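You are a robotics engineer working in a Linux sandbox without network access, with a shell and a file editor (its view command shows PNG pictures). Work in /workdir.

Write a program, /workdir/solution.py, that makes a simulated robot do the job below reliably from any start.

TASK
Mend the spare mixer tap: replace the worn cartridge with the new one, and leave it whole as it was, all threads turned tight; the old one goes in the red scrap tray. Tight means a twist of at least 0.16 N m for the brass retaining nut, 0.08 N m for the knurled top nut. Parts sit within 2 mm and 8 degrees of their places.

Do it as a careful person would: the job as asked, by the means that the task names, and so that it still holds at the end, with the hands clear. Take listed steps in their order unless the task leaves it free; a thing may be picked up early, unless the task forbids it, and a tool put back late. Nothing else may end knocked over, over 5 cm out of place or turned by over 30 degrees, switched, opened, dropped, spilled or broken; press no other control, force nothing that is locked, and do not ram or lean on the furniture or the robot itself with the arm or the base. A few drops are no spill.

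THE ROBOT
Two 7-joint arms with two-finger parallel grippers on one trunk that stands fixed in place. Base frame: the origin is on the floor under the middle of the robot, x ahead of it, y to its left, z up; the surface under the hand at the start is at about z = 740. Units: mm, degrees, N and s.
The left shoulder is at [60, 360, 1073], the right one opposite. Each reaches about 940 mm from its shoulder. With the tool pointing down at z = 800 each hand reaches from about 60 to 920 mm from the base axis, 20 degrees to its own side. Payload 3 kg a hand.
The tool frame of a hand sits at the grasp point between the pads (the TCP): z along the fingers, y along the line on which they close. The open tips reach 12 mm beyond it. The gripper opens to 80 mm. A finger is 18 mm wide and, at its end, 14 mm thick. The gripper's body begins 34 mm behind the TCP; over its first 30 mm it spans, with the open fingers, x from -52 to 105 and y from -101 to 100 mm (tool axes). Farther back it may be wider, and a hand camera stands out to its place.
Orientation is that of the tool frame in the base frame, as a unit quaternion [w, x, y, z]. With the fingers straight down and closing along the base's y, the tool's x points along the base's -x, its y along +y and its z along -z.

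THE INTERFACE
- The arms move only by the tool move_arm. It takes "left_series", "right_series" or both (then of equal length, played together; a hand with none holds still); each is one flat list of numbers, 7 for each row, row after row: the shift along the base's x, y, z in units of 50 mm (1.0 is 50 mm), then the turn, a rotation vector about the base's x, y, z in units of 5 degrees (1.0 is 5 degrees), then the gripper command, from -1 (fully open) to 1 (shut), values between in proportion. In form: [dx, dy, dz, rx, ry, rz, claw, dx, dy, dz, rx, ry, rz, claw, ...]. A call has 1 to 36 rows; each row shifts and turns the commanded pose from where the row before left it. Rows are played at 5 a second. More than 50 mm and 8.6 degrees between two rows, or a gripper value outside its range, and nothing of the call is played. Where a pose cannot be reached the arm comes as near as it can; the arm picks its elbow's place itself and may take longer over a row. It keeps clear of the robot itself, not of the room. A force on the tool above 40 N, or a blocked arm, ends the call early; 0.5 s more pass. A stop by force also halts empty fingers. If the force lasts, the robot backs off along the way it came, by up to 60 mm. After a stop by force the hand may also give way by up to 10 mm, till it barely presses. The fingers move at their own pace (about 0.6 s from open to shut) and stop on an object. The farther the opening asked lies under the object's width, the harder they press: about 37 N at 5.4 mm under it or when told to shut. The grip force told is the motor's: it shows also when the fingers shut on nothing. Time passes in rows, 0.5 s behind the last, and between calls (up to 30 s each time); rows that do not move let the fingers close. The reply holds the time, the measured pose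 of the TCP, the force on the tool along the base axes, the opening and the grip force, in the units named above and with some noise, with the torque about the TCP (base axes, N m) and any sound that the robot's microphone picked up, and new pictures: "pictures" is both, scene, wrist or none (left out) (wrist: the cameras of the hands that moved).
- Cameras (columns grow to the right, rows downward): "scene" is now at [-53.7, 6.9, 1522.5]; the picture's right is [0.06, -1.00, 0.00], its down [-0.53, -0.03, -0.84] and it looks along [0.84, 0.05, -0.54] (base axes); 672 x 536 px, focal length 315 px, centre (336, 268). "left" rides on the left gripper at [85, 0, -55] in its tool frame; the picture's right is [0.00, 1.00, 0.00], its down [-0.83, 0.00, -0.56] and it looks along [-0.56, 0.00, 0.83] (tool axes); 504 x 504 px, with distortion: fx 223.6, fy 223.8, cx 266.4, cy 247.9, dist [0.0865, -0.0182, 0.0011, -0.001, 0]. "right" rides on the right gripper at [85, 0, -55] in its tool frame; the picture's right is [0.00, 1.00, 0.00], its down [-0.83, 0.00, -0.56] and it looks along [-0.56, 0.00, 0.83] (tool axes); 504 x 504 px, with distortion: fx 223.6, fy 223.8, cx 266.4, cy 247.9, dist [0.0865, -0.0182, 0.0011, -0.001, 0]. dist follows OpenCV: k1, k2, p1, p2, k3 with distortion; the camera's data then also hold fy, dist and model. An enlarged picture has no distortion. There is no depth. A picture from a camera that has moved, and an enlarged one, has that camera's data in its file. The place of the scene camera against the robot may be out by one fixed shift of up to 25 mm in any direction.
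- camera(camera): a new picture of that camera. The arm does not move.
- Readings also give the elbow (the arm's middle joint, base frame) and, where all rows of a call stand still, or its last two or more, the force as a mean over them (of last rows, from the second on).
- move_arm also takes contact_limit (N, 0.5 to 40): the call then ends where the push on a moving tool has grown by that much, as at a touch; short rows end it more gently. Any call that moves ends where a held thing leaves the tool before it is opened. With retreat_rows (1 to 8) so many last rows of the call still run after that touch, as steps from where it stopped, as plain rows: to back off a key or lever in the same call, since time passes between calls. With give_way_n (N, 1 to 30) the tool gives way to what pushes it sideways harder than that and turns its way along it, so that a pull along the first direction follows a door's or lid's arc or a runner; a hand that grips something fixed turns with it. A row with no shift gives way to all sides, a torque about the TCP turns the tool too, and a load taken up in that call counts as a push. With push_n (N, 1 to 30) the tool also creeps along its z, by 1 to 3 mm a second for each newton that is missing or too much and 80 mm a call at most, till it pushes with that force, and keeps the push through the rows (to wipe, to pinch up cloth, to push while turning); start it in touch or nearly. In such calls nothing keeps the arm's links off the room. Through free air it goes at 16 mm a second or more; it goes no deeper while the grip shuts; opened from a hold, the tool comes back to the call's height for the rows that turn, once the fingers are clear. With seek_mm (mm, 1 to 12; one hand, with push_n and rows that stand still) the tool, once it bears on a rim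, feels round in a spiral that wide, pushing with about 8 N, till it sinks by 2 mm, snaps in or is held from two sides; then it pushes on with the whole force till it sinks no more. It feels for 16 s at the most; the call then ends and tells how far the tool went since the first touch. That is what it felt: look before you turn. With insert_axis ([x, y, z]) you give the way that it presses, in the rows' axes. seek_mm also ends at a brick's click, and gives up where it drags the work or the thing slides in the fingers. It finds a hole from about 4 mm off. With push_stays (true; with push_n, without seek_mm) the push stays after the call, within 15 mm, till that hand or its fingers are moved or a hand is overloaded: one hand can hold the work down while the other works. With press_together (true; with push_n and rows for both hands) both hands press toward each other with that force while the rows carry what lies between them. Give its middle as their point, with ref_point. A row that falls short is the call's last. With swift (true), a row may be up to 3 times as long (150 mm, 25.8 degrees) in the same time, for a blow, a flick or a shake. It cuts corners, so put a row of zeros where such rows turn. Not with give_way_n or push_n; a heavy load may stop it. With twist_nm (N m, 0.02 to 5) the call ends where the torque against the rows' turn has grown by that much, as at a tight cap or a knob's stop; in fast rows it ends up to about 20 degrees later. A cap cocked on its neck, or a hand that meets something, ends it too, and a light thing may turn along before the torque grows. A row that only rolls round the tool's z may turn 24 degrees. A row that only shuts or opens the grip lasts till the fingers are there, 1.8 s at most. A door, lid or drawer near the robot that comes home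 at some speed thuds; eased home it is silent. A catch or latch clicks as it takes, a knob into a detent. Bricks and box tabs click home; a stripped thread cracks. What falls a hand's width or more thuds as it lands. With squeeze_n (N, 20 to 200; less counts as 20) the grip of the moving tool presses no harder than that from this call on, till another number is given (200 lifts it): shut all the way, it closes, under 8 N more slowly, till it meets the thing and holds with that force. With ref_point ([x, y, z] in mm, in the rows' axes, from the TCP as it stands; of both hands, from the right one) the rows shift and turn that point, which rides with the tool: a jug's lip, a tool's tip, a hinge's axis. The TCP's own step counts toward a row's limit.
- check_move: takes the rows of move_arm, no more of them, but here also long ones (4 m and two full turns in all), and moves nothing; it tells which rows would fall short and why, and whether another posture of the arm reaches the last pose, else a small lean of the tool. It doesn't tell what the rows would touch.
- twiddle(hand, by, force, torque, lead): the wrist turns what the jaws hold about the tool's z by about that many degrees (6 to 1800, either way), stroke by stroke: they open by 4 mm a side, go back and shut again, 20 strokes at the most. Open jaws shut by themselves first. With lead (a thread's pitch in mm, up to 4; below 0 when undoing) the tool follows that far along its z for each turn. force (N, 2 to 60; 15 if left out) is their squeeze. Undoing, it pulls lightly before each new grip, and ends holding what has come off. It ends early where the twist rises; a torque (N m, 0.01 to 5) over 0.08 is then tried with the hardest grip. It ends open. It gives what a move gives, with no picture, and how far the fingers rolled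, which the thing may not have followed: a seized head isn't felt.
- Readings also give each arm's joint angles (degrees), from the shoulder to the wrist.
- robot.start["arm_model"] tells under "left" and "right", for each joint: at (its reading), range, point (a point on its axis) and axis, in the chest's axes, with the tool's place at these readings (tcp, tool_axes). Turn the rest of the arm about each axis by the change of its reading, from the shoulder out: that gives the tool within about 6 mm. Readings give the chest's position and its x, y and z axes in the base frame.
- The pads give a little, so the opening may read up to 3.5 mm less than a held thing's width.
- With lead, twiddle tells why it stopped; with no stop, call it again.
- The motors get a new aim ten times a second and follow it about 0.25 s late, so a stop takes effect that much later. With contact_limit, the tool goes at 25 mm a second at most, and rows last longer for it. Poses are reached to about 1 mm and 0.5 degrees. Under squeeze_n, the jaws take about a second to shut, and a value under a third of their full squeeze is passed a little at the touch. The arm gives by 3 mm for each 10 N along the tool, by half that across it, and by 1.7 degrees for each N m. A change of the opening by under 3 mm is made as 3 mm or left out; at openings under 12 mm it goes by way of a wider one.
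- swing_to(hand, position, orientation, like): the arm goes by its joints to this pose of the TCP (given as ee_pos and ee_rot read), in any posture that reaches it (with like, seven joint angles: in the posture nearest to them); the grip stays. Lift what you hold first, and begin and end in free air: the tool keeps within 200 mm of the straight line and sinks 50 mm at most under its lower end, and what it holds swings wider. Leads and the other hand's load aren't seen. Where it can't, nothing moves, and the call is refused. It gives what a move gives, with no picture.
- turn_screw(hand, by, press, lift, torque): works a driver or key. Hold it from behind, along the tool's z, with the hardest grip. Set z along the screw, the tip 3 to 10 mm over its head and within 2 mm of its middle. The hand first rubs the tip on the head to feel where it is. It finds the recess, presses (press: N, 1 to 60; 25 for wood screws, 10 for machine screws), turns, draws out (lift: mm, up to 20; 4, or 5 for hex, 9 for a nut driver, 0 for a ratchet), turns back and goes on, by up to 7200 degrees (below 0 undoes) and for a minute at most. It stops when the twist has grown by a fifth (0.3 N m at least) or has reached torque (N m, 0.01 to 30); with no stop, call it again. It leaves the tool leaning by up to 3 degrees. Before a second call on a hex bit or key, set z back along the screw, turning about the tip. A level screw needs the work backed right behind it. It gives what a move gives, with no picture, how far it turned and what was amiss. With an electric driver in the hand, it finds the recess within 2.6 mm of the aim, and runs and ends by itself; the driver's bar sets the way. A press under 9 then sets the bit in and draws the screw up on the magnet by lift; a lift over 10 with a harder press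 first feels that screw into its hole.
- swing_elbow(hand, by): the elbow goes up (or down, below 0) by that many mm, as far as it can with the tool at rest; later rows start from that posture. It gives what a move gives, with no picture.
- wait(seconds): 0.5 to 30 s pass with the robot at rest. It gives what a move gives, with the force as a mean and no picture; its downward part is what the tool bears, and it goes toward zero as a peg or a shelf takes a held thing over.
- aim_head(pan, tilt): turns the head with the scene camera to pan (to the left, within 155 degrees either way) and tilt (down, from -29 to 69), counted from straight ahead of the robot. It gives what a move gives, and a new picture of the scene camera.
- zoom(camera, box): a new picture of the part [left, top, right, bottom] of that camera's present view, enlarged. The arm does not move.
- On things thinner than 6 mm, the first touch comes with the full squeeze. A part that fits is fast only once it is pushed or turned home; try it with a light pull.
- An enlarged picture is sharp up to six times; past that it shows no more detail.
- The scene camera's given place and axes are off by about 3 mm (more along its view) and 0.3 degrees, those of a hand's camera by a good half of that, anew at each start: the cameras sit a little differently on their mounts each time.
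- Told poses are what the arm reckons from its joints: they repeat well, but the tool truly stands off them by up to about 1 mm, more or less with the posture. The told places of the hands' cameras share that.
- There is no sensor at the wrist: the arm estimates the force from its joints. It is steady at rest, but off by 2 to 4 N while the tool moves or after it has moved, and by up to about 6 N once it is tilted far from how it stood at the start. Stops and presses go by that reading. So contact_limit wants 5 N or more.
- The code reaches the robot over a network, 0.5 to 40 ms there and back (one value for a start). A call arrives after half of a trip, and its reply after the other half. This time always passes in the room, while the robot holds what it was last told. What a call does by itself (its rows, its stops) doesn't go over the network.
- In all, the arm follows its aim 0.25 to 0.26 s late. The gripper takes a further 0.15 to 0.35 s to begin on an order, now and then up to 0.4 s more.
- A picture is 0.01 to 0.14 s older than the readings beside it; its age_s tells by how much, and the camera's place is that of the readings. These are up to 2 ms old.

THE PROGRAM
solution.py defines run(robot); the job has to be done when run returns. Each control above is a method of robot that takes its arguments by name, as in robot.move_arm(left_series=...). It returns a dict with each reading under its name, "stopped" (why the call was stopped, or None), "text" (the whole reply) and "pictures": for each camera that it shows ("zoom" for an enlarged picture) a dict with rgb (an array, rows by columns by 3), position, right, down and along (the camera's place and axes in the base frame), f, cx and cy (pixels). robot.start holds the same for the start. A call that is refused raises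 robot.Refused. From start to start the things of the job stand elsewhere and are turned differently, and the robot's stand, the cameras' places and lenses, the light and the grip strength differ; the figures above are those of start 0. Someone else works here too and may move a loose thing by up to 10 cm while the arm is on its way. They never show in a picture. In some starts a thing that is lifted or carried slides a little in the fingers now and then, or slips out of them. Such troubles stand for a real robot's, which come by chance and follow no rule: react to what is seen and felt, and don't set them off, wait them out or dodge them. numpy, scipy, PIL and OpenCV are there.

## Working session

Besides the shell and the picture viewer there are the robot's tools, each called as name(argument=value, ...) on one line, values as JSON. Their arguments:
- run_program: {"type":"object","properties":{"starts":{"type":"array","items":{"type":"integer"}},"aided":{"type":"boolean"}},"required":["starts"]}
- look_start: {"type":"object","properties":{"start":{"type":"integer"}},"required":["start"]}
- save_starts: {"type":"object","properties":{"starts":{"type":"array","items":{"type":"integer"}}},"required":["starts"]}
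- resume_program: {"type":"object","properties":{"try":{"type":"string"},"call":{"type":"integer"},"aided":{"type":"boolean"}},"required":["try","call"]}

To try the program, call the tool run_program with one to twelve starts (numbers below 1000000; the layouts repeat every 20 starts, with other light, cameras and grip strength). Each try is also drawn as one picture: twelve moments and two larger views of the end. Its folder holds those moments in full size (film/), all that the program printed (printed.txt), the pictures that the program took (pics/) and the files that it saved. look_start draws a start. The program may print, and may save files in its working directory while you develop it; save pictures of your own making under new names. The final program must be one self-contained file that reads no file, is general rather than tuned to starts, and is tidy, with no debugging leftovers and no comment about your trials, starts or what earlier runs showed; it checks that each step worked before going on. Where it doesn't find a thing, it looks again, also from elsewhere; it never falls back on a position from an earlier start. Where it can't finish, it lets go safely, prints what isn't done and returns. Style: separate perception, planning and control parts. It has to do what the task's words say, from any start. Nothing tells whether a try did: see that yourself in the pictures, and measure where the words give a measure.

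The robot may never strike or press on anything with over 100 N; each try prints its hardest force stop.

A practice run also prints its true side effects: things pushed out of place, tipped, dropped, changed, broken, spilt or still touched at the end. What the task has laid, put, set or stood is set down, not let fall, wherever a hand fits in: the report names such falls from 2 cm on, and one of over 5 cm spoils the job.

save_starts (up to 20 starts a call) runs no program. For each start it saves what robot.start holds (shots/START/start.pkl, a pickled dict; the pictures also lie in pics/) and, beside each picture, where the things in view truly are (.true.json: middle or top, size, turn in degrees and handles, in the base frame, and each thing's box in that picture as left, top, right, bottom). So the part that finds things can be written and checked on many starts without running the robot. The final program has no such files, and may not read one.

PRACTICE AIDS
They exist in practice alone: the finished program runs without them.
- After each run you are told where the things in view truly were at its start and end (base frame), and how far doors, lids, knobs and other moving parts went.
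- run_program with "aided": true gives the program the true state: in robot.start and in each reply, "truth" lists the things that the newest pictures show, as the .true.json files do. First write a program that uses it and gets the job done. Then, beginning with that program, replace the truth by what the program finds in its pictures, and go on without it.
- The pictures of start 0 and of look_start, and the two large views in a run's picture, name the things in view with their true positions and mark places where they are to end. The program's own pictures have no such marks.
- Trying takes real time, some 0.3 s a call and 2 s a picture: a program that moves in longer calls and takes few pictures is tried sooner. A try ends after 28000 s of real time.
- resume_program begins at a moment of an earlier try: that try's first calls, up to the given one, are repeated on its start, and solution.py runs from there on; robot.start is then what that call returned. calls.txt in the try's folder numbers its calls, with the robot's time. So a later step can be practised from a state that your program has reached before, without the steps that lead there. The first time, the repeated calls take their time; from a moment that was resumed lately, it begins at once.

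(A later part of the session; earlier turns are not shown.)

resume_program(try="036_start48", call=715, aided=true)

```text
start 48: the program ran to its end; ended at 1276 s after 5 calls; force stops 0; side effects: none; picture: runs/039_start48/film.png
truly, at the start (base frame, mm): spare mixer tap middle [687.0, 71.0, 813.0], turned -92.0 degrees; new cartridge middle [711.0, 341.0, 795.0], turned -88.0 degrees; tap lever middle [666.0, 72.0, 906.0], turned -92.0 degrees; dome cover middle [698.0, 70.0, 886.0], turned -92.0 degrees; knurled top nut middle [698.0, 70.0, 917.0], turned -92.0 degrees; red scrap tray top [703.0, -237.0, 753.0], turned -105.0 degrees; scrap tray middle [703.0, -237.0, 762.0], turned -105.0 degrees; spares tray middle [711.0, 341.0, 758.0], turned -88.0 degrees
truly, at the end (base frame, mm): spare mixer tap middle [687.0, 71.0, 813.0], turned -92.0 degrees; new cartridge middle [405.0, 203.0, 775.0], turned -98.0 degrees; tap lever middle [432.0, 2.0, 761.0], turned -89.0 degrees; brass retaining nut middle [493.0, -92.0, 758.0], turned -92.0 degrees; dome cover middle [512.0, 314.0, 758.0], turned -93.0 degrees; knurled top nut middle [503.0, 200.0, 756.0], turned -90.0 degrees; worn cartridge middle [702.0, -238.0, 794.0], turned -92.0 degrees; red scrap tray top [703.0, -237.0, 753.0], turned -105.0 degrees; spares tray middle [711.0, 342.0, 758.0], turned -88.0 degrees
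0 [411. 202.] ([405.0, 203.0, 775.0], -98.0, 0)
```

```bash
cd /workdir && ls && wc -l src/*.py && cat build.sh && cat src/10_head.py src/20_shape.py src/30_parts.py
```

```text
__pycache__
build.sh
dev
last.sh
lg.sh
mont.py
pics
runs
shots
solution.py
src
start0
tmp
  114 src/10_head.py
  135 src/20_shape.py
  138 src/30_parts.py
   98 src/40_view.py
   88 src/50_fit.py
  263 src/55_eye.py
  354 src/60_plan.py
  257 src/70_arm.py
  372 src/80_job.py
 1819 total
#!/bin/bash
# build.sh [final | dev [extra.py] ]
cd /workdir
if [ "$1" = final ]; then cat src/*.py > solution.py; else cat src/*.py dev/wrap.py $2 > solution.py; fi
python3 -m py_compile solution.py && python3 -c "import solution" && wc -l solution.py
"""Replace the cartridge of the spare mixer tap.

Perception fits three-dimensional edge models of the parts to the hand cameras' pictures.
Planning picks arms, grips, resting places and paths. Control moves the arms and feels for
contact. The job at the end of the file strings these together and checks every step.
Lengths are in mm, angles in degrees, forces in N and torques in N m.
"""
import functools
import itertools
from collections import Counter
from contextlib import suppress
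from dataclasses import dataclass, field

import cv2
import numpy as np
from scipy.spatial import KDTree
from scipy.spatial.transform import Rotation

X, Y, Z = np.eye(3)


class Trouble(Exception):
    """A step did not work out."""


class OutOfReach(Trouble):
    """An arm fell short of a pose."""


class Lost(Trouble):
    """A part is gone from the place where it should be."""

    def __init__(self, part, place, how):
        super().__init__(f"the {part.name} {how}")
        self.part, self.place = part, place


# ======================================================================== geometry

def turn(axis, degrees):
    return Rotation.from_rotvec(np.asarray(axis, float) * degrees, degrees=True).as_matrix()


def rotvec(matrix):
    return Rotation.from_matrix(matrix).as_rotvec(degrees=True)


def norm(vector):
    return float(np.linalg.norm(vector))


def unit(vectors):
    vectors = np.asarray(vectors, float)
    return vectors / np.maximum(np.linalg.norm(vectors, axis=-1, keepdims=True), 1e-9)


def wrap(angle, period=360.0):
    return (angle + period / 2) % period - period / 2


def level_distance(a, b):
    return norm((np.asarray(a) - b)[:2])


def angle_between(a, b):
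    return float(np.degrees(np.arccos(np.clip(unit(a) @ unit(b), -1, 1))))


class Pose:
    """A place p and an orientation R. Poses compose with @ and map points when called."""

    def __init__(self, p=(0, 0, 0), R=np.eye(3)):
        self.p, self.R = np.array(p, float), np.array(R, float)

    def __call__(self, points):
        return np.asarray(points, float) @ self.R.T + self.p

    def __matmul__(self, other):
        return Pose(self(other.p), self.R @ other.R)

    def inverse(self):
        return Pose(-self.p @ self.R, self.R.T)

    def shifted(self, by):
        return Pose(self.p + by, self.R)

    def at_height(self, z):
        return Pose([self.p[0], self.p[1], z], self.R)

    @property
    def yaw(self):
        return float(np.degrees(np.arctan2(-self.R[0, 1], self.R[1, 1])))

    @property
    def tilt(self):
        return angle_between(self.R[:, 2], Z)


def moved(pose, twist):
    """The pose after a shift and a turn, given as six numbers in the base frame."""
    return Pose(pose.p + twist[:3], turn(twist[3:], 1) @ pose.R)


def twist_between(start, end):
    return np.r_[end.p - start.p, rotvec(end.R @ start.R.T)]


def upright(p, yaw=0.0):
    return Pose(p, turn(Z, yaw))


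def fingers_down(p, yaw=0.0, pitch=0.0):
    """A tool pose; a positive pitch swings the fingers away from the camera's side."""
    return Pose(p, turn(Z, yaw) @ turn(Y, 180 - pitch))


# ======================================================================== perception: shapes

SKIN = 0.12          # solids are thinned by this much, so that they do not hide their own edges


def clip_rays(points, rays, normals, offsets):
    """The stretch of each ray, between 0 and 1, that lies behind all of the planes."""
    rate = rays @ normals.T + 1e-12
    crossing = (np.subtract(offsets, SKIN) - points @ normals.T) / rate
    return np.where(rate < 0, crossing, 0).max(1, initial=0), np.where(rate > 0, crossing, 1).min(1, initial=1)


class Shape:
    """The edges of a thing in its own frame, and the solids that can hide them."""

    def __init__(self, spacing=1.5):
        self.spacing = spacing
        self.points, self.tangents = np.zeros((0, 3)), np.zeros((0, 3))
        self.horizons, self.solids = [], []

    def _add(self, points, tangents):
        self.points = np.vstack([self.points, points])
        self.tangents = np.vstack([self.tangents, tangents])
        return self

    def _segment(self, a, b):
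        a, b = np.array(a, float), np.array(b, float)
        count = max(1, round(norm(b - a) / self.spacing))
        return a + (b - a) * (np.arange(count)[:, None] + 0.5) / count, np.tile(unit(b - a), (count, 1))

    def line(self, *corners):
        for a, b in zip(corners, corners[1:]):
            self._add(*self._segment(a, b))
        return self

    def loop(self, *corners):
        return self.line(*corners, corners[0])

    def rings(self, *radii_and_heights, from_below=False):
        for radius, z in radii_and_heights:
            a = np.linspace(0, 2 * np.pi, max(16, round(2 * np.pi * radius / self.spacing)), endpoint=False)
            ring = np.c_[radius * np.cos(a), radius * np.sin(a), 0 * a + z], np.c_[-np.sin(a), np.cos(a), 0 * a]
            if from_below:
                self.horizons.append(lambda eye, ring=ring: [ring] if eye[2] < 0 else [])
            else:
                self._add(*ring)
        return self

    def lathe(self, *profile, bore=0.0):
        """A solid of revolution, from (radius, height) pairs in rising order."""
        radii, heights = np.array(profile, float).T

        def cuts(points, rays):
            enter, leave = clip_rays(points, rays, np.array([-Z, Z]), [-heights[0], heights[-1]])
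            level = np.maximum((rays[:, :2] ** 2).sum(1), 1e-9)
            nearest = -(points[:, :2] * rays[:, :2]).sum(1) / level
            half = np.sqrt(np.maximum(0, nearest ** 2 + ((radii.max() - SKIN) ** 2 - (points[:, :2] ** 2).sum(1)) / level))
            enter, leave = np.maximum(enter, nearest - half), np.minimum(leave, nearest + half)
            on_the_way = points + rays * np.linspace(enter, leave, 7)[..., None]
            r = np.hypot(on_the_way[..., 0], on_the_way[..., 1])
            inside = (r < np.interp(on_the_way[..., 2], heights, radii) - 0.9 * SKIN) & (r >= (bore and bore + SKIN))
            return (enter < leave) & inside.any(0)
        self.solids.append(cuts)
        return self

    def cylinder(self, radius, low, high, bore=0.0):
        def horizon(eye):
            spread = np.arccos(min(1.0, radius / max(norm(eye[:2]), 1e-6)))
            for a in np.arctan2(eye[1], eye[0]) + np.array([spread, -spread]) if spread else ():
                yield self._segment(*[(radius * np.cos(a), radius * np.sin(a), z) for z in (low, high)])
        self.horizons.append(horizon)
        return self.lathe((radius, low), (radius, high), bore=bore)

    def shoulder(self, radius, top, rounding, bore=0.0):
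        """The rounded upper end of a cylinder."""
        centres = Shape(self.spacing).rings((radius - rounding, top - rounding))
        outward = unit(centres.points * [1, 1, 0])

        def horizon(eye):
            out, up = ((eye - centres.points) * outward).sum(1), eye[2] - centres.points[:, 2]
            for sign in (1, -1):
                slope = np.arctan2(up, out) + sign * np.arccos(np.minimum(1, rounding / np.hypot(out, up)))
                points = centres.points + rounding * (outward * np.cos(slope)[:, None] + np.outer(np.sin(slope), Z))
                on_it = (slope > 0) & (slope < np.pi / 2)
                yield points[on_it], centres.tangents[on_it]
        self.horizons.append(horizon)
        return self.lathe(*[(radius - rounding * (1 - np.cos(a)), top - rounding * (1 - np.sin(a)))
                            for a in np.linspace(0, np.pi / 2, 7)], bore=bore)

    def prism(self, corners, low, high, bore=0.0, edges=True):
        """A convex upright prism; the corners run anticlockwise."""
        corners = np.array(corners, float)
        outward = np.cross(np.c_[unit(np.roll(corners, -1, 0) - corners), np.zeros(len(corners))], Z)
        normals, offsets = np.vstack([outward, -Z, Z]), np.r_[(outward[:, :2] * corners).sum(1), -low, high]

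        def cuts(points, rays):
            enter, leave = clip_rays(points, rays, normals, offsets)
            ends = points + rays * np.array([enter, leave])[..., None]
            return (enter < leave) & (np.hypot(ends[..., 0], ends[..., 1]) >= (bore and bore + SKIN)).any(0)
        self.solids.append(cuts)
        if edges:
            for z in (low, high):
                self.loop(*[(x, y, z) for x, y in corners])
            for x, y in corners:
                self.line((x, y, low), (x, y, high))
        return self

    def box(self, xs, ys, zs, edges=True):
        return self.prism([(xs[0], ys[0]), (xs[1], ys[0]), (xs[1], ys[1]), (xs[0], ys[1])], *zs, edges=edges)

    def join(self, other, pose=Pose(), edges=True):
        back = pose.inverse()
        self.solids += [lambda points, rays, cuts=cuts: cuts(back(points), rays @ pose.R) for cuts in other.solids]
        if edges:
            self._add(pose(other.points), other.tangents @ pose.R.T)
            self.horizons += [lambda eye, horizon=horizon: [(pose(p), t @ pose.R.T) for p, t in horizon(back(eye))]
                              for horizon in other.horizons]
        return self

    def hides(self, points, eye):
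        """Which of the points have one of the solids between them and the eye."""
        hidden = np.zeros(len(points), bool)
        for cuts in self.solids:
            hidden[~hidden] = cuts(points[~hidden], eye - points[~hidden])
        return hidden

    def seen_from(self, eye, stride=1):
        """Points and tangents of the edges and outlines that the thing does not hide itself."""
        pieces = [(self.points, self.tangents)] + [piece for horizon in self.horizons for piece in horizon(eye)]
        points, tangents = (np.vstack(column) for column in zip(*pieces))
        chosen = np.arange(0, len(points), stride)
        chosen = chosen[~self.hides(points[chosen], eye)]
        return points[chosen], tangents[chosen]


def pads_shape(opening):
    """The sharp edges of the grooved finger pads, in the tool's frame."""
    shape, half, back, thickness = Shape(0.5), 8.83, -5.1, 9.43
    for side in (1, -1):
        def at(x, inset, z):
            return x, side * (opening / 2 + inset), z
        shape.line(*[at(x, inset, back) for x, inset in
                     ((half, 8.4), (half, 0), (2.15, 0), (0, 1.5), (-2.15, 0), (-half, 0), (-half, 8.4))])
        shape.line(at(-half, 0, back), at(-half, 0, 1.7)).line(at(half, thickness, back), at(half, thickness, 7.4))
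        shape.line(at(6.83, 0.5, 11.43), at(6.83, 8.4, 11.65))
    return shape


def finger_boxes(opening):
    return [((-9.3, 9.3), sorted(side * (opening / 2 + y) for y in ys), zs) for side in (1, -1)
            for ys, zs in (((0, 14.5), (-5.5, FINGER_TIPS)), ((9, 27), (-17, -5)), ((14, 42), (-34, -17)))]


def gripper_shape(opening):
    shape = Shape()
    for box in (((-52, 10), (-101, 101), (-90, -33)), *finger_boxes(opening)):
        shape.box(*box, edges=False)
    return shape


def cartridge_shape():
    shape = Shape(1.0).cylinder(17.5, 3.5, 36).cylinder(13, 36, 50.2).cylinder(2.45, 68.6, 80.5)
    shape.rings((17.5, 3.5), (17.5, 36), (13, 36), (13, 50.2), (1.5, 82)).box((-4.4, 4.4), (-4.4, 4.4), (51, 68.6))
    for side in (1, -1):
        shape.line((-2.5, side * 10.5, 2.5), (-1.4, side * 10.5, 0), (1.4, side * 10.5, 0), (2.5, side * 10.5, 2.5))
        for x in (0.7, -0.7):
            shape.line((x, side * 13, 36), (x, side * 17.5, 36), (x, side * 17.5, 6))
    return shape


def brass_nut_shape():
    corners = [turn(Z, a)[:2, 0] * 19 / np.cos(np.pi / 6) for a in range(0, 360, 60)]
    shape = Shape(1.0).prism(corners, 6, 17, bore=13.45).lathe((19.3, 0), (20, 1), (20, 6), bore=13.45)
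    return shape.rings((13.45, 17), (13.45, 0.7)).rings((19.3, 0), (14.3, 0), from_below=True)


def dome_shape():
    shape = Shape(1.0).cylinder(24.5, 0, 10.75, bore=23.15).shoulder(24.5, 15.5, 4.75, bore=22.5)
    shape.lathe((22.5, 14.5), (19.7, 15.5), bore=16).lathe((19.7, 15.4), (12.6, 18), bore=12.45)
    return shape.rings((12.45, 18), (24.5, 0)).rings((23.15, 0), (22.5, 12.4), from_below=True)


def lever_shape():
    handle = Shape().box((-84, -19), (-9.5, 9.5), (-6, 0), edges=False)
    for z in (0, -6):
        handle.line((-20, -9.5, z), (-84, -9.5, z), (-84, 9.5, z), (-20, 9.5, z))
    hub = Shape(1.0).cylinder(21, 0.5, 12.4).lathe((21, 12.4), (19.5, 14))
    hub.loop((4.8, 4.8, 0), (-4.8, 4.8, 0), (-4.8, -4.8, 0), (4.8, -4.8, 0))
    return hub.rings((21, 0.5), (21, 12.4), (19.5, 14), (3, 14)).join(handle, Pose(10 * Z, turn(Y, 7.2)))


def top_nut_shape():
    shape = Shape(0.8).cylinder(11.75, 0, 12.2).lathe((11.75, 12.2), (9.57, 14))
    return shape.rings((3.7, 0), (11.75, 0), (11.75, 12.2), (9.57, 14))


def tap_neck_shape():
    shape = Shape(1.0).cylinder(24, 100, 128, bore=20.9).lathe((24, 24), (24, 119), bore=17.8)
    return shape.rings((24, 128), (20.9, 128))


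def tap_stand_shape():
    spout = Shape(2.0).cylinder(12, 26, 108).rings((12, 108))
    shape = Shape(2.0).box(*np.outer(PLATE, (-1, 1)), (0, PLATE_TOP)).cylinder(24, PLATE_TOP, 100)
    return shape.join(spout, SPOUT)


def tray_shape():
    def outline(rounding, z):
        return np.array([[x * 70.4, y * 54, z] + rounding * turn(Z, 90 * quarter + a)[:, 0]
                         for quarter, (x, y) in enumerate(((1, 1), (-1, 1), (-1, -1), (1, -1))) for a in (0, 45, 90)])
    foot = outline(8.2, 0)
    return Shape(3.0).loop(*outline(9.6, 24.1)).loop(*foot).prism(foot[:, :2], 0, 24, edges=False)


@dataclass(eq=False)
class Part:
    """A part of the tap. Its frame lies at its foot, on its axis; when fitted it is turned like the tap's."""
    name: str
    shape: Shape
    height: float
    seat: float             # its foot over the tap's foot, when fitted
    waist: float            # the middle of the band that the fingers hold, over its foot
    grip: float             # the TCP over its foot, in the working grip
    width: float            # the jaws' reading on it
    period: float = 0.0     # the turn after which it looks the same; 0 if it is round
    flats: float = 5.0      # the turn between two ways of gripping it
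    push: float = 8.0       # the force that it is put on with
    stroke: float = 5.0     # how far before its seat, or its thread, it may begin to resist
    proud: float = 1.0      # how far over its seat it may stand till the next part is on
    pitch: float = 0.0
    turns: int = 0

    @property
    def middle(self):
        return self.height / 2 * Z

    @property
    def radius(self):
        return max(self.width, self.height) / 2

    @property
    def centroid(self):
        return self.shape.points.mean(0)

    @property
    def length(self):
        return np.ptp(self.shape.points, axis=0).max()


FULL_OPENING, FINGER_TIPS = 80.0, 12.0
PLATE, PLATE_TOP, TAP_RIM, LEAFLET = (84, 79), 23.5, 128.0, 125.0
SPOUT = Pose(56.4 * Z, turn(Y, 15.8 - 90))
TRAY_FLOOR, TRAY_RIM, HOLDER_FLOOR = 4.0, 25.0, 5.0
WORN, NEW = (Part(f"{age} cartridge", cartridge_shape(), height=82, seat=86.5, waist=49, grip=55.5, width=24.8,
                  period=180, push=32, stroke=30, proud=3) for age in ("worn", "new"))
BRASS_NUT = Part("brass nut", brass_nut_shape(), height=17, seat=123, waist=11, grip=19.5, width=37.5,
                 period=60, flats=30, pitch=1.5, turns=3)
DOME = Part("dome cover", dome_shape(), height=18, seat=128.5, waist=5.5, grip=13.5, width=48.0, push=30, stroke=8)
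LEVER = Part("lever", lever_shape(), height=14, seat=147, waist=6.5, grip=13.8, width=41.5,
             period=360, flats=180, push=14, stroke=7, proud=2.5)
TOP_NUT = Part("top nut", top_nut_shape(), height=14, seat=161, waist=6.5, grip=15.5, width=22.6, pitch=0.8, turns=4)
ASSEMBLED = {part: Pose(part.seat * Z) for part in (WORN, BRASS_NUT, DOME, LEVER, TOP_NUT)}
TRAY_SHAPE = tray_shape()


def tap_shape(fitted, with_stand):
    shape = tap_neck_shape().join(tap_stand_shape(), edges=with_stand)
    for part in fitted:
        shape.join(part.shape, fitted[part])
    return shape
```

```bash
cd /workdir && cat src/40_view.py src/50_fit.py src/55_eye.py
```

```text
# ======================================================================== perception: pictures

def sample(image, uv):
    """Bilinear values of an image at an array of (column, row) places; zero outside it."""
    flat = uv.reshape(-1, 2).astype(np.float32)
    count = len(flat)
    grid = np.vstack([flat, np.zeros((-count % 1024, 2), np.float32)]).reshape(-1, 1024, 2)
    values = cv2.remap(image, grid, None, cv2.INTER_LINEAR)
    return values.reshape(-1, *image.shape[2:])[:count].reshape(uv.shape[:-1] + image.shape[2:])


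class View:
    """An enlarged picture with its camera's pose and what of the robot stands before it."""

    def __init__(self, picture, camera, blocker):
        self.f, self.centre = picture["f"], np.array([picture["cx"], picture["cy"]]) - 0.5
        self.rgb, self.camera, self.blocker = np.asarray(picture["rgb"], np.uint8), camera, blocker
        self.middle = np.array(self.rgb.shape[1::-1]) / 2
        self._tensor, self._fields = None, {}

    def project(self, points):
        local = (points - self.camera.p) @ self.camera.R
        return self.f * local[..., :2] / np.maximum(local[..., 2:], 1e-3) + self.centre

    def on_level(self, uv, z):
        """Where the sight line through a pixel meets the level z."""
        ray = self.camera.R @ np.r_[(np.asarray(uv) - self.centre) / self.f, 1]
        return self.camera.p + ray * (z - self.camera.p[2]) / ray[2]

    def shows(self, points):
        uv = self.project(points)
        return ((uv > 3) & (uv < 2 * self.middle - 4)).all(-1)

    def pixels_per_mm(self, point):
        return self.f / max((point - self.camera.p) @ self.camera.R[:, 2], 20.0)

    def normals(self, points, tangents):
        along = unit(self.project(points + 0.2 * tangents) - self.project(points))
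        return np.c_[-along[:, 1], along[:, 0]]

    @property
    def tensor(self):
        """Colour contrast per pixel: its strength, and the cosine and sine of twice its direction."""
        if self._tensor is None:
            image = cv2.GaussianBlur(np.log(self.rgb.astype(np.float32) + 40), (0, 0), 1.1)
            gx, gy = (cv2.Scharr(image, cv2.CV_32F, *order) / 32 for order in ((1, 0), (0, 1)))
            cos, sin = (gx * gx - gy * gy).mean(2), (2 * gx * gy).mean(2)
            power = np.hypot(cos, sin) + 1e-12
            self._tensor = np.dstack([np.sqrt(power), cos / power, sin / power]).astype(np.float32)
            self._tensor[..., 0] /= max(0.012, 5 * float(np.percentile(self._tensor[..., 0], 40)))
        return self._tensor

    def erase(self, shape, pose):
        """Disregard the edges that a known thing accounts for."""
        points, tangents = self.outline(shape, pose)
        for ends in zip(*(self.project(pose(points + side * tangents)).round().astype(int).tolist() for side in (1.5, -1.5))):
            cv2.line(self.tensor, *ends, (0, 0, 0), 6)

    def field(self, blur):
        """Thinned edges, smeared over `blur` pixels, as vectors of twice their direction."""
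        if blur not in self._fields:
            strength = np.ascontiguousarray(self.tensor[..., 0])
            angle = np.arctan2(self.tensor[..., 2], self.tensor[..., 1]) / 2
            step = np.dstack([np.cos(angle), np.sin(angle)])
            uv = np.dstack(np.meshgrid(np.arange(strength.shape[1]), np.arange(strength.shape[0])))
            ridge = (strength >= sample(strength, uv + step)) & (strength > sample(strength, uv - step))
            edges = self.tensor[..., 1:] * (ridge * edge_weight(strength))[..., None]
            smear = cv2.GaussianBlur(edges, (0, 0), blur) * blur * 2.5
            self._fields[blur] = (smear / np.maximum(1, np.linalg.norm(smear, axis=2))[..., None]).astype(np.float32)
        return self._fields[blur]

    def outline(self, shape, pose, stride=1):
        """The edges of a shape at this pose that the picture should show."""
        points, tangents = shape.seen_from(pose.inverse()(self.camera.p), stride)
        shown = self.shows(pose(points)) & ~self.blocker.hides(pose(points), self.camera.p)
        return points[shown], tangents[shown]

    def nearest_edges(self, uv, normals, window):
        """Distance along each normal to the nearest like-directed edge, and how clear that is."""
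        offsets = np.arange(-window - 1, window + 1.01, 1.0)
        found = sample(self.tensor, uv[:, None] + normals[:, None] * offsets[:, None])
        before, here, after = found[:, :-2, 0], found[:, 1:-1, 0], found[:, 2:, 0]
        aligned = (found[:, 1:-1, 1:] * doubled(normals)[:, None]).sum(-1) > 0.75
        weight = ((here >= before) & (here > after) & aligned) * edge_weight(here)
        place = offsets[1:-1] + np.clip(0.5 * (after - before) / np.maximum(2 * here - before - after, 1e-6), -1, 1)
        best = (weight * np.exp(-(place / window) ** 2)).argmax(1)
        rows = np.arange(len(uv))
        return place[rows, best], weight[rows, best]


def edge_weight(strength):
    return np.clip((strength - 0.35) / 0.65, 0, 1)


def doubled(normals):
    return np.c_[normals[:, 0] ** 2 - normals[:, 1] ** 2, 2 * normals[:, 0] * normals[:, 1]]


# ======================================================================== perception: fitting

SHIFT_X, SHIFT_Y, SHIFT_Z, TURN_X, TURN_Y, TURN_Z = np.eye(6)
SHIFTS, ANYHOW = [SHIFT_X, SHIFT_Y, SHIFT_Z], np.eye(6)
CLEAR, SURE, LIKELY, FAINT = 0.72, 0.62, 0.45, 0.33


@dataclass
class Fit:
    """A pose, how many edge points the pictures should show there, and the share of them that they do show."""
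    pose: Pose
    score: float
    count: int = 0

    @property
    def evidence(self):
        return (self.score - 0.25) * self.count


def best(*fits):
    return max(fits, key=lambda fit: fit.evidence)


def edge_offsets(view, pose, outline, window):
    """For each edge point: its offset from the picture's edge, that edge's clarity, and how the pose moves it."""
    points = pose(outline[0])
    uv, normals = view.project(points), view.normals(points, outline[1] @ pose.R.T)
    offsets, weights = view.nearest_edges(uv, normals, window)
    slope = np.stack([((view.project(points + 0.1 * axis) - uv) * normals).sum(1) / 0.1 for axis in (X, Y, Z)], 1)
    return offsets, weights, np.c_[slope, np.radians(np.cross(points - pose.p, slope))]


def refine(views, shape, pose, freedoms, slack=1.5):
    """Pull the shape's edges onto those of the pictures, starting up to `slack` mm off."""
    freedoms = np.array(freedoms, float).reshape(-1, 6)
    for stage, share in enumerate((1.0, 1.0, 0.7, 0.5, 0.35, 0.25, 0.0, 0.0)):
        if stage % 4 == 0:
            outlines = [(view, view.outline(shape, pose)) for view in views]
            outlines = [(view, outline) for view, outline in outlines if len(outline[0]) > 12]
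        if not outlines:
            return Fit(pose, 0.0)
        normal, right, agreement = 0.5 * np.eye(len(freedoms)), np.zeros(len(freedoms)), []
        for view, outline in outlines:
            scale = view.pixels_per_mm(pose(outline[0].mean(0)))
            window = round(max(3, max(share * slack, 0.4) * scale))
            offsets, weights, slope = edge_offsets(view, pose, outline, window)
            agreement.append(weights * (np.abs(offsets) < max(1.2, 0.3 * scale)))
            weights = weights / (1 + (2.5 * offsets / window) ** 2)
            slope = slope @ freedoms.T
            normal += slope.T @ (slope * weights[:, None])
            right += slope.T @ (offsets * weights)
        pose = moved(pose, np.linalg.solve(normal, right) @ freedoms)
    agreement = np.concatenate(agreement)
    return Fit(pose, float(agreement.mean()), len(agreement))


def steps(span, step):
    count = int(np.ceil(span / step))
    return np.linspace(-span, span, 2 * count + 1)


def rough_scores(view, shape, pose, shifts, step):
    """How well the outline, shifted by each of `shifts`, lies on the picture's smeared edges."""
    points, tangents = view.outline(shape, pose, int(np.clip(len(shape.points) // 160, 2, 6)))
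    if len(points) < 12:
        return np.zeros(len(shifts))
    points, tangents = pose(points), tangents @ pose.R.T
    edges = view.field(max(1.0, round(0.6 * step * view.pixels_per_mm(points.mean(0)))))
    local = view.camera.inverse()(points).astype(np.float32) + (shifts @ view.camera.R).astype(np.float32)[:, None]
    found = sample(edges, local[..., :2] * (np.float32(view.f) / local[..., 2:]) + view.centre.astype(np.float32))
    return found.reshape(len(shifts), -1) @ doubled(view.normals(points, tangents)).ravel() / (len(points) + 30)


def search(views, shape, guesses, spans, freedoms, step=1.5, keep=3):
    """The best fit within `spans` (three vectors, or fewer) of any of the guessed poses."""
    grids = [np.outer(steps(norm(span), step), unit(span)) for span in spans]
    shifts = np.array([sum(shift) for shift in itertools.product(*grids)])
    found = []
    for guess in guesses:
        scores = sum(rough_scores(view, shape, guess, shifts, step) for view in views)
        for _ in range(keep):
            top = scores.argmax()
            found.append(Fit(guess.shifted(shifts[top]), scores[top]))
            scores[np.linalg.norm(shifts - shifts[top], axis=1) < 1.8 * step] = -1
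    found.sort(key=lambda fit: -fit.score)
    return best(*(refine(views, shape, fit.pose, freedoms, step) for fit in found[:keep]))


# ======================================================================== perception: recognition

class Eye:
    """A hand camera. It sits a little off its told place, which the finger pads reveal."""

    def __init__(self, robot, arm):
        self.robot, self.arm, self.lens = robot, arm, robot.start["pictures"][arm.side]
        told = Pose(self.lens["position"], np.array([self.lens[axis] for axis in ("right", "down", "along")]).T)
        self.mount = arm.pose.inverse() @ told

    def calibrate(self):
        self.arm.settle()
        tool, opening = self.arm.pose, self.arm.width
        views = [self.look(tool(side * (opening / 2 + 4) * Y), 22, Shape()) for side in (1, -1)]
        fit = search(views, pads_shape(opening), [tool], [7 * X, 7 * Y, 7 * Z], SHIFTS, step=0.8)
        if fit.score > 0.6:
            self.mount = fit.pose.inverse() @ views[0].camera
        return fit.score > 0.6

    def pixel(self, point):
        x, y, depth = (self.arm.pose @ self.mount).inverse()(point)
        ray = np.array([x, y]) / max(depth, 20.0)
        square, (k1, k2) = min(ray @ ray, 2.0), self.lens.get("dist", (0, 0))[:2]
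        return self.lens["f"] * ray * (1 + k1 * square + k2 * square ** 2) + (self.lens["cx"], self.lens["cy"]), depth

    def look(self, point, radius, blocker=None):
        """A picture of what lies within `radius` of a point, taken with the arm at rest."""
        self.arm.settle()
        size = np.array(self.lens["rgb"].shape[1::-1])
        centre, depth = self.pixel(point)
        half = int(np.clip(radius * self.lens["f"] / max(depth, 20.0), size.min() / 12, size.min() / 2 - 8))
        centre = np.clip(np.round(centre), half, size - half)
        box = [int(edge) for edge in (*(centre - half), *(centre + half))]
        picture = self.robot.zoom(camera=self.arm.side, box=box)["pictures"]["zoom"]
        return View(picture, self.arm.pose @ self.mount, blocker or self.hand_shape(self.arm.load))

    def hand_shape(self, load=None):
        shape = Shape().join(gripper_shape(self.arm.width), self.arm.pose)
        return shape.join(load.shape, self.arm.pose @ self.arm.load_pose) if load else shape

    def finger_corners(self):
        return [self.arm.pose(list(itertools.product(*box))) for box in finger_boxes(self.arm.width)]

    def held_pose(self):
        """The pose of the held part in the tool's frame, or None if the picture does not show it."""
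        self.arm.settle()
        part, tool = self.arm.load, self.arm.pose
        expected, (across, closing, along) = tool @ self.arm.load_pose, tool.R.T
        view = self.look(expected(part.middle), part.radius + 12, self.hand_shape())
        freedoms = SHIFTS + [np.r_[0, 0, 0, axis] for axis in (closing, expected.R[:, 2])[:2 if part.period else 1]]
        fit = turned_to_handle(view, part, search([view], part.shape, [expected], [2 * across, 2 * along], freedoms, step=1.0))
        if fit.score < CLEAR:
            view, pivot, slide = self.look(tool(10 * Z), 0.6 * part.length + 15, self.hand_shape()), tool(6 * Z), part.height / 8
            guesses = [Pose(pivot + slide * along, turn(closing, swing)) @ expected.shifted(-pivot) @ upright(0 * Z, spin)
                       for swing in range(-180, 180, 6) for spin in steps(40 * (part is LEVER), 8)]
            found = search([view], part.shape, guesses, [10 * across, (9 + slide) * along], ANYHOW, keep=8)
            fit = found if found.score > fit.score + 0.08 else fit
        return tool.inverse() @ fit.pose if fit.score > LIKELY else None


def sweep(view, shape, poses, radius, step, freedoms=(SHIFT_X, SHIFT_Y, TURN_Z), keep=5):
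    """The best fit within `radius` of any of the poses on their level; the area is searched in tiles."""
    tile = radius / np.ceil(radius / (25 * step))
    places = np.arange(tile - radius, radius, 2 * tile)
    guesses = [pose.shifted([x, y, 0]) for pose in poses for x in places for y in places]
    return search([view], shape, guesses, [tile * X, tile * Y], freedoms, step, keep)


def spun(pose, span, step):
    return [Pose(pose.p, turn(Z, a) @ pose.R) for a in steps(span, step)]


def is_red(r, g, b):
    return (r > 2.2 * g + 5) & (r > 1.7 * b + 5)


def is_blue(r, g, b):
    return (b > 1.8 * r + 5) & (b > 1.45 * g + 5)


def patches(view, colour, z, smallest, largest):
    """The middles of the coloured patches whose area in square mm would be in range on the level z."""
    mask = colour(*cv2.blur(view.rgb, (3, 3)).astype(float).transpose(2, 0, 1)).astype(np.uint8)
    _, _, stats, centres = cv2.connectedComponentsWithStats(cv2.morphologyEx(mask, cv2.MORPH_CLOSE, np.ones((5, 5))))
    places = [(view.on_level(centre, z), area) for centre, area in zip(centres[1:], stats[1:, cv2.CC_STAT_AREA])]
    return [p for p, area in places if smallest < area / view.pixels_per_mm(p) ** 2 < largest]


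def clutter(view, spot, reference):
    """Zero where the picture shows a disc of bare table like that at `reference`, up to 1 elsewhere."""
    disc = np.array([(x, y, 0) for x in steps(48, 2) for y in steps(48, 2) if np.hypot(x, y) <= 48])
    image = np.log(cv2.blur(view.rgb, (5, 5)).astype(np.float32) + 20)
    change = sample(image, view.project(spot + disc)) - np.median(sample(image, view.project(reference + disc)), 0)
    odd = (np.ptp(change, axis=1) > 0.22) | (np.abs(change.mean(1)) > 0.7)
    return float(np.where(view.shows(spot + disc), odd, 0.3).mean())


def turned_to_marks(view, pose):
    """A cartridge's pose, spun so that its two dark marks lie where the picture shows them."""
    mark = np.array([(0, 17.5, z) for z in range(14, 36)] + [(0, r, 36) for r in np.linspace(13.7, 16.8, 8)])
    points = np.array([mark @ turn(Z, a).T for a in range(360)]).reshape(-1, 3)
    hidden = NEW.shape.hides(points, pose.inverse()(view.camera.p)) | view.blocker.hides(pose(points), view.camera.p)
    light = np.log(sample(view.rgb, view.project(pose(points))).sum(1) + 30.0)
    light = np.where(hidden, np.nan, light).reshape(360, -1)
    darkness = np.nansum(np.clip(np.minimum(np.roll(light, 5, 0), np.roll(light, -5, 0)) - light - 0.1, 0, 1), axis=1)
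    darkness = sum(np.roll(darkness, shift) for shift in (-1, 0, 1, 179, 180, 181))
    return pose @ upright(0 * Z, wrap(darkness.argmax(), 180))


def turned_to_handle(view, part, fit):
    """A fit of the lever, spun round its hub to where the picture shows the handle."""
    if part is not LEVER:
        return fit
    found = search([view], part.shape, [fit.pose @ upright(0 * Z, spin) for spin in range(6, 357, 3)], [X], ANYHOW)
    return best(fit, found) if angle_between(found.pose.R[:, 0], fit.pose.R[:, 0]) > 4 else fit


def fit_part(view, part, guess, span=2.5, rise=0.0):
    """A part that stands about as guessed, though it may be turned, lean a little, or sit up to `rise` higher."""
    spans, freedoms = [span * X, span * Y, span / 2 * Z], SHIFTS + [TURN_Z]
    fit = search([view], part.shape, [guess], spans, freedoms)
    if fit.score < SURE:
        guesses = spun(guess.shifted(rise / 2 * Z), 30 if part.period or guess.tilt > 20 else 0, 3)
        fit = best(fit, search([view], part.shape, guesses, spans[:2] + [(span + rise) / 2 * Z], freedoms))
    if part is NEW:
        fit = refine([view], part.shape, turned_to_marks(view, fit.pose), freedoms)
    leaning = refine([view], part.shape, fit.pose, ANYHOW, slack=2.5)
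    return turned_to_handle(view, part, leaning if leaning.score > fit.score + 0.03 else fit)


def spot_tap(views, fitted, table):
    shape = tap_shape(fitted, True)
    fit = best(*(sweep(view, shape, spun(Pose(view.on_level(view.middle, table)), 30, 6), 350, 7, SHIFTS + [TURN_Z])
                 for view in views))
    return fit.pose if fit.score > FAINT else None


def spot_tray(eye, overview, table):
    for place in patches(overview, is_red, table + TRAY_RIM / 2, 9000, 40000):
        fit = sweep(eye.look(place, 150), TRAY_SHAPE, spun(Pose(place).at_height(table), 90, 4), 40, 4)
        if fit.score > LIKELY:
            return fit.pose
    return None


def spot_spare(eye, overview, table):
    for place in patches(overview, is_blue, table + 30, 200, 3500):
        view = eye.look(place, 90)
        fit = sweep(view, NEW.shape, spun(Pose(place).at_height(table + HOLDER_FLOOR), 45, 15), 30, 2)
        if fit.score > LIKELY:
            return turned_to_marks(view, fit.pose)
    return None


def measure_stand(eye, fitted, guess):
    """The pose of the whole tap, which may have been pushed aside; None if it is not seen."""
    view, shape = eye.look(guess(50 * Z), 115), tap_shape(fitted, True)
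    fit = search([view], shape, [guess], [4 * X, 4 * Y, 4 * Z], SHIFTS + [TURN_Z], step=2)
    if fit.score < SURE:
        fit = best(fit, search([view], shape, spun(guess, 4, 2), [15 * X, 15 * Y, 15 * Z], SHIFTS + [TURN_Z], step=3))
    if fit.score < LIKELY:
        fit = best(fit, sweep(eye.look(guess.p, 300), shape, spun(guess, 40, 4), 130, 5))
    return fit.pose if fit.score > FAINT else None


def measure_neck(view, fitted, tap):
    """The tap's pose, refined by a close picture of its top if that is clear."""
    fit = search([view], tap_shape(fitted, False), [tap], [X, Y, Z], SHIFTS, step=1)
    return moved(tap, twist_between(tap, fit.pose) / 2) if fit.score > CLEAR and norm(fit.pose.p - tap.p) < 1.5 else tap


def measure_fitted(view, part, fitted, tap):
    """The pose of the topmost part on the tap, home or not; None if it is not there."""
    view.blocker.join(tap_shape({other: pose for other, pose in fitted.items() if other is not part}, False), tap)
    guess = tap @ fitted.get(part, Pose(part.seat * Z))
    sagging = [Pose(guess.p, tap.R @ turn(Y, -sag)) for sag in (2, 5)] if part is LEVER else []
    fit = best(*(fit_part(view, part, pose, rise=part.stroke + 8) for pose in (guess, *sagging)))
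    return fit.pose if fit.score > (LIKELY if part in fitted else SURE) else None


def measure_loose(view, part, known):
    """A part on the table, measured anew; the flat ones look much the same upside down, so that is tried too."""
    fit = fit_part(view, part, known, span=9)
    if fit.score < CLEAR and part not in (WORN, NEW):
        flipped = fit_part(view, part, known @ Pose(part.height * Z, turn(X, 180)), span=9)
        fit = flipped if flipped.score > fit.score + 0.08 else fit
    return squared(part, fit.pose) if fit.score > LIKELY else None


def squared(part, pose):
    """The pose made level, where the part stands nearly flat on its foot or its head."""
    axis = pose.R[:, 2] * np.sign(pose.R[2, 2])
    if angle_between(axis, Z) > 6 or (part is LEVER and pose.tilt > 3):
        return pose
    R = turn(unit(np.cross(axis, Z)), angle_between(axis, Z)) @ pose.R
    return Pose(pose(part.middle) - R @ part.middle, R)


def is_new_cartridge(views, pose):
    """The two cartridges differ only in that the new one has a blue body."""
    points = pose(Shape(4.0).rings(*[(17.5, z) for z in range(8, 34, 4)]).points)
    return np.mean([is_blue(*sample(view.rgb, view.project(points)).astype(float).T) for view in views]) > 0.15


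def attitudes(part, tilts, step):
    """Orientations at these tilts, about `step` degrees apart, without those that look alike."""
    for tilt in tilts:
        headings = np.linspace(0, 360, max(1, round(360 * np.sin(np.radians(tilt)) / step)), endpoint=False)
        spins = np.arange(0, part.period or 1, 60 if part.period == 180 else step)
        yield from (turn(Z, heading) @ turn(Y, tilt) @ turn(Z, spin) for heading in headings for spin in spins)


def fit_stray(views, part, place, levels):
    """A part that lies anyhow near a place: flat on one of the levels, or else leaning on something."""
    def centred(R):
        return Pose(place - R @ part.centroid, R)

    def resting(R, level):
        return centred(R).at_height(level - (part.shape.points @ R[2]).min())

    def attempt(guesses, depth, step):
        fit = search(views, part.shape, guesses, [30 * X, 30 * Y, depth * Z], ANYHOW, step, keep=6)
        spins = np.arange(0, 180, 15) if part.period == 180 else [0]
        return best(*(refine(views, part.shape, fit.pose @ upright(0 * Z, spin), ANYHOW, 2.5) for spin in spins))

    long = part.length > 60
    fit = best(*(attempt([resting(R, level) for R in attitudes(part, [tilt], 6 if long else 12) for level in levels], 2, 2)
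                 for tilt in (0, 90, 180) if (part, tilt) != (LEVER, 90)))
    if fit.score < SURE:
        leans = list(attitudes(part, range(15, 180, 15), 15))
        fit = best(fit, attempt([centred(R).shifted(z * Z) for R in leans for z in (-18, 18)], 16, 4))
    if part in (WORN, NEW) and is_new_cartridge(views, fit.pose) != (part is NEW):
        return Fit(fit.pose, 0.0)
    whole = sum(len(part.shape.seen_from(fit.pose.inverse()(view.camera.p))[0]) for view in views)
    return Fit(squared(part, fit.pose), fit.score * min(1.0, fit.count / (0.6 * whole)), fit.count)


def changes(before, now, tap, known):
    """Places on the table, each with its weight, at which a picture differs from an earlier one from the same pose.
    What lies within the outline of one of the known sets of points is left out."""
    def place_of(uv):
        high = now.on_level(uv, table + PLATE_TOP + 20)
        return high if (np.abs(tap.inverse()(high)[:2]) < PLATE).all() else now.on_level(uv, table + 15)

    table = tap.p[2]
    corners = np.float32(now.middle * [(0.5, 0.5), (1.5, 0.5), (1.5, 1.5), (0.5, 1.5)])
    warp = cv2.getPerspectiveTransform(np.float32([before.project(now.on_level(uv, table)) for uv in corners]), corners)
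    old = cv2.warpPerspective(before.rgb, warp, now.rgb.shape[1::-1], borderMode=cv2.BORDER_REPLICATE)
    old, new = (cv2.GaussianBlur(np.log(rgb + np.float32(25)), (0, 0), 0.8) for rgb in (old, now.rgb))
    new -= cv2.medianBlur(np.clip(128.5 + 128 * (new - old), 0, 255).astype(np.uint8), 61) / np.float32(128) - 1
    near = np.ones((3, 3))
    change = np.clip(np.maximum(new - cv2.dilate(old, near), cv2.erode(old, near) - new).max(2) / 0.12 - 1, 0, 1)
    change = cv2.morphologyEx(change, cv2.MORPH_OPEN, near)
    for points in known:
        outline = cv2.convexHull(np.clip(now.project(points), -1e4, 1e4).astype(np.int32))
        cv2.polylines(cv2.fillConvexPoly(change, outline, 0), [outline], True, 0, 11)
    scale = now.pixels_per_mm(now.on_level(now.middle, table))
    density = cv2.GaussianBlur(change, (0, 0), 18 * scale)
    peaks = np.argwhere((density > 0.02) & (density == cv2.dilate(density, np.ones((round(50 * scale),) * 2))))
    places = [(density[row, column], place_of((column, row))) for row, column in peaks]
    return [(weight, place) for weight, place in places if not now.blocker.hides(place[None], now.camera.p)[0]]
```

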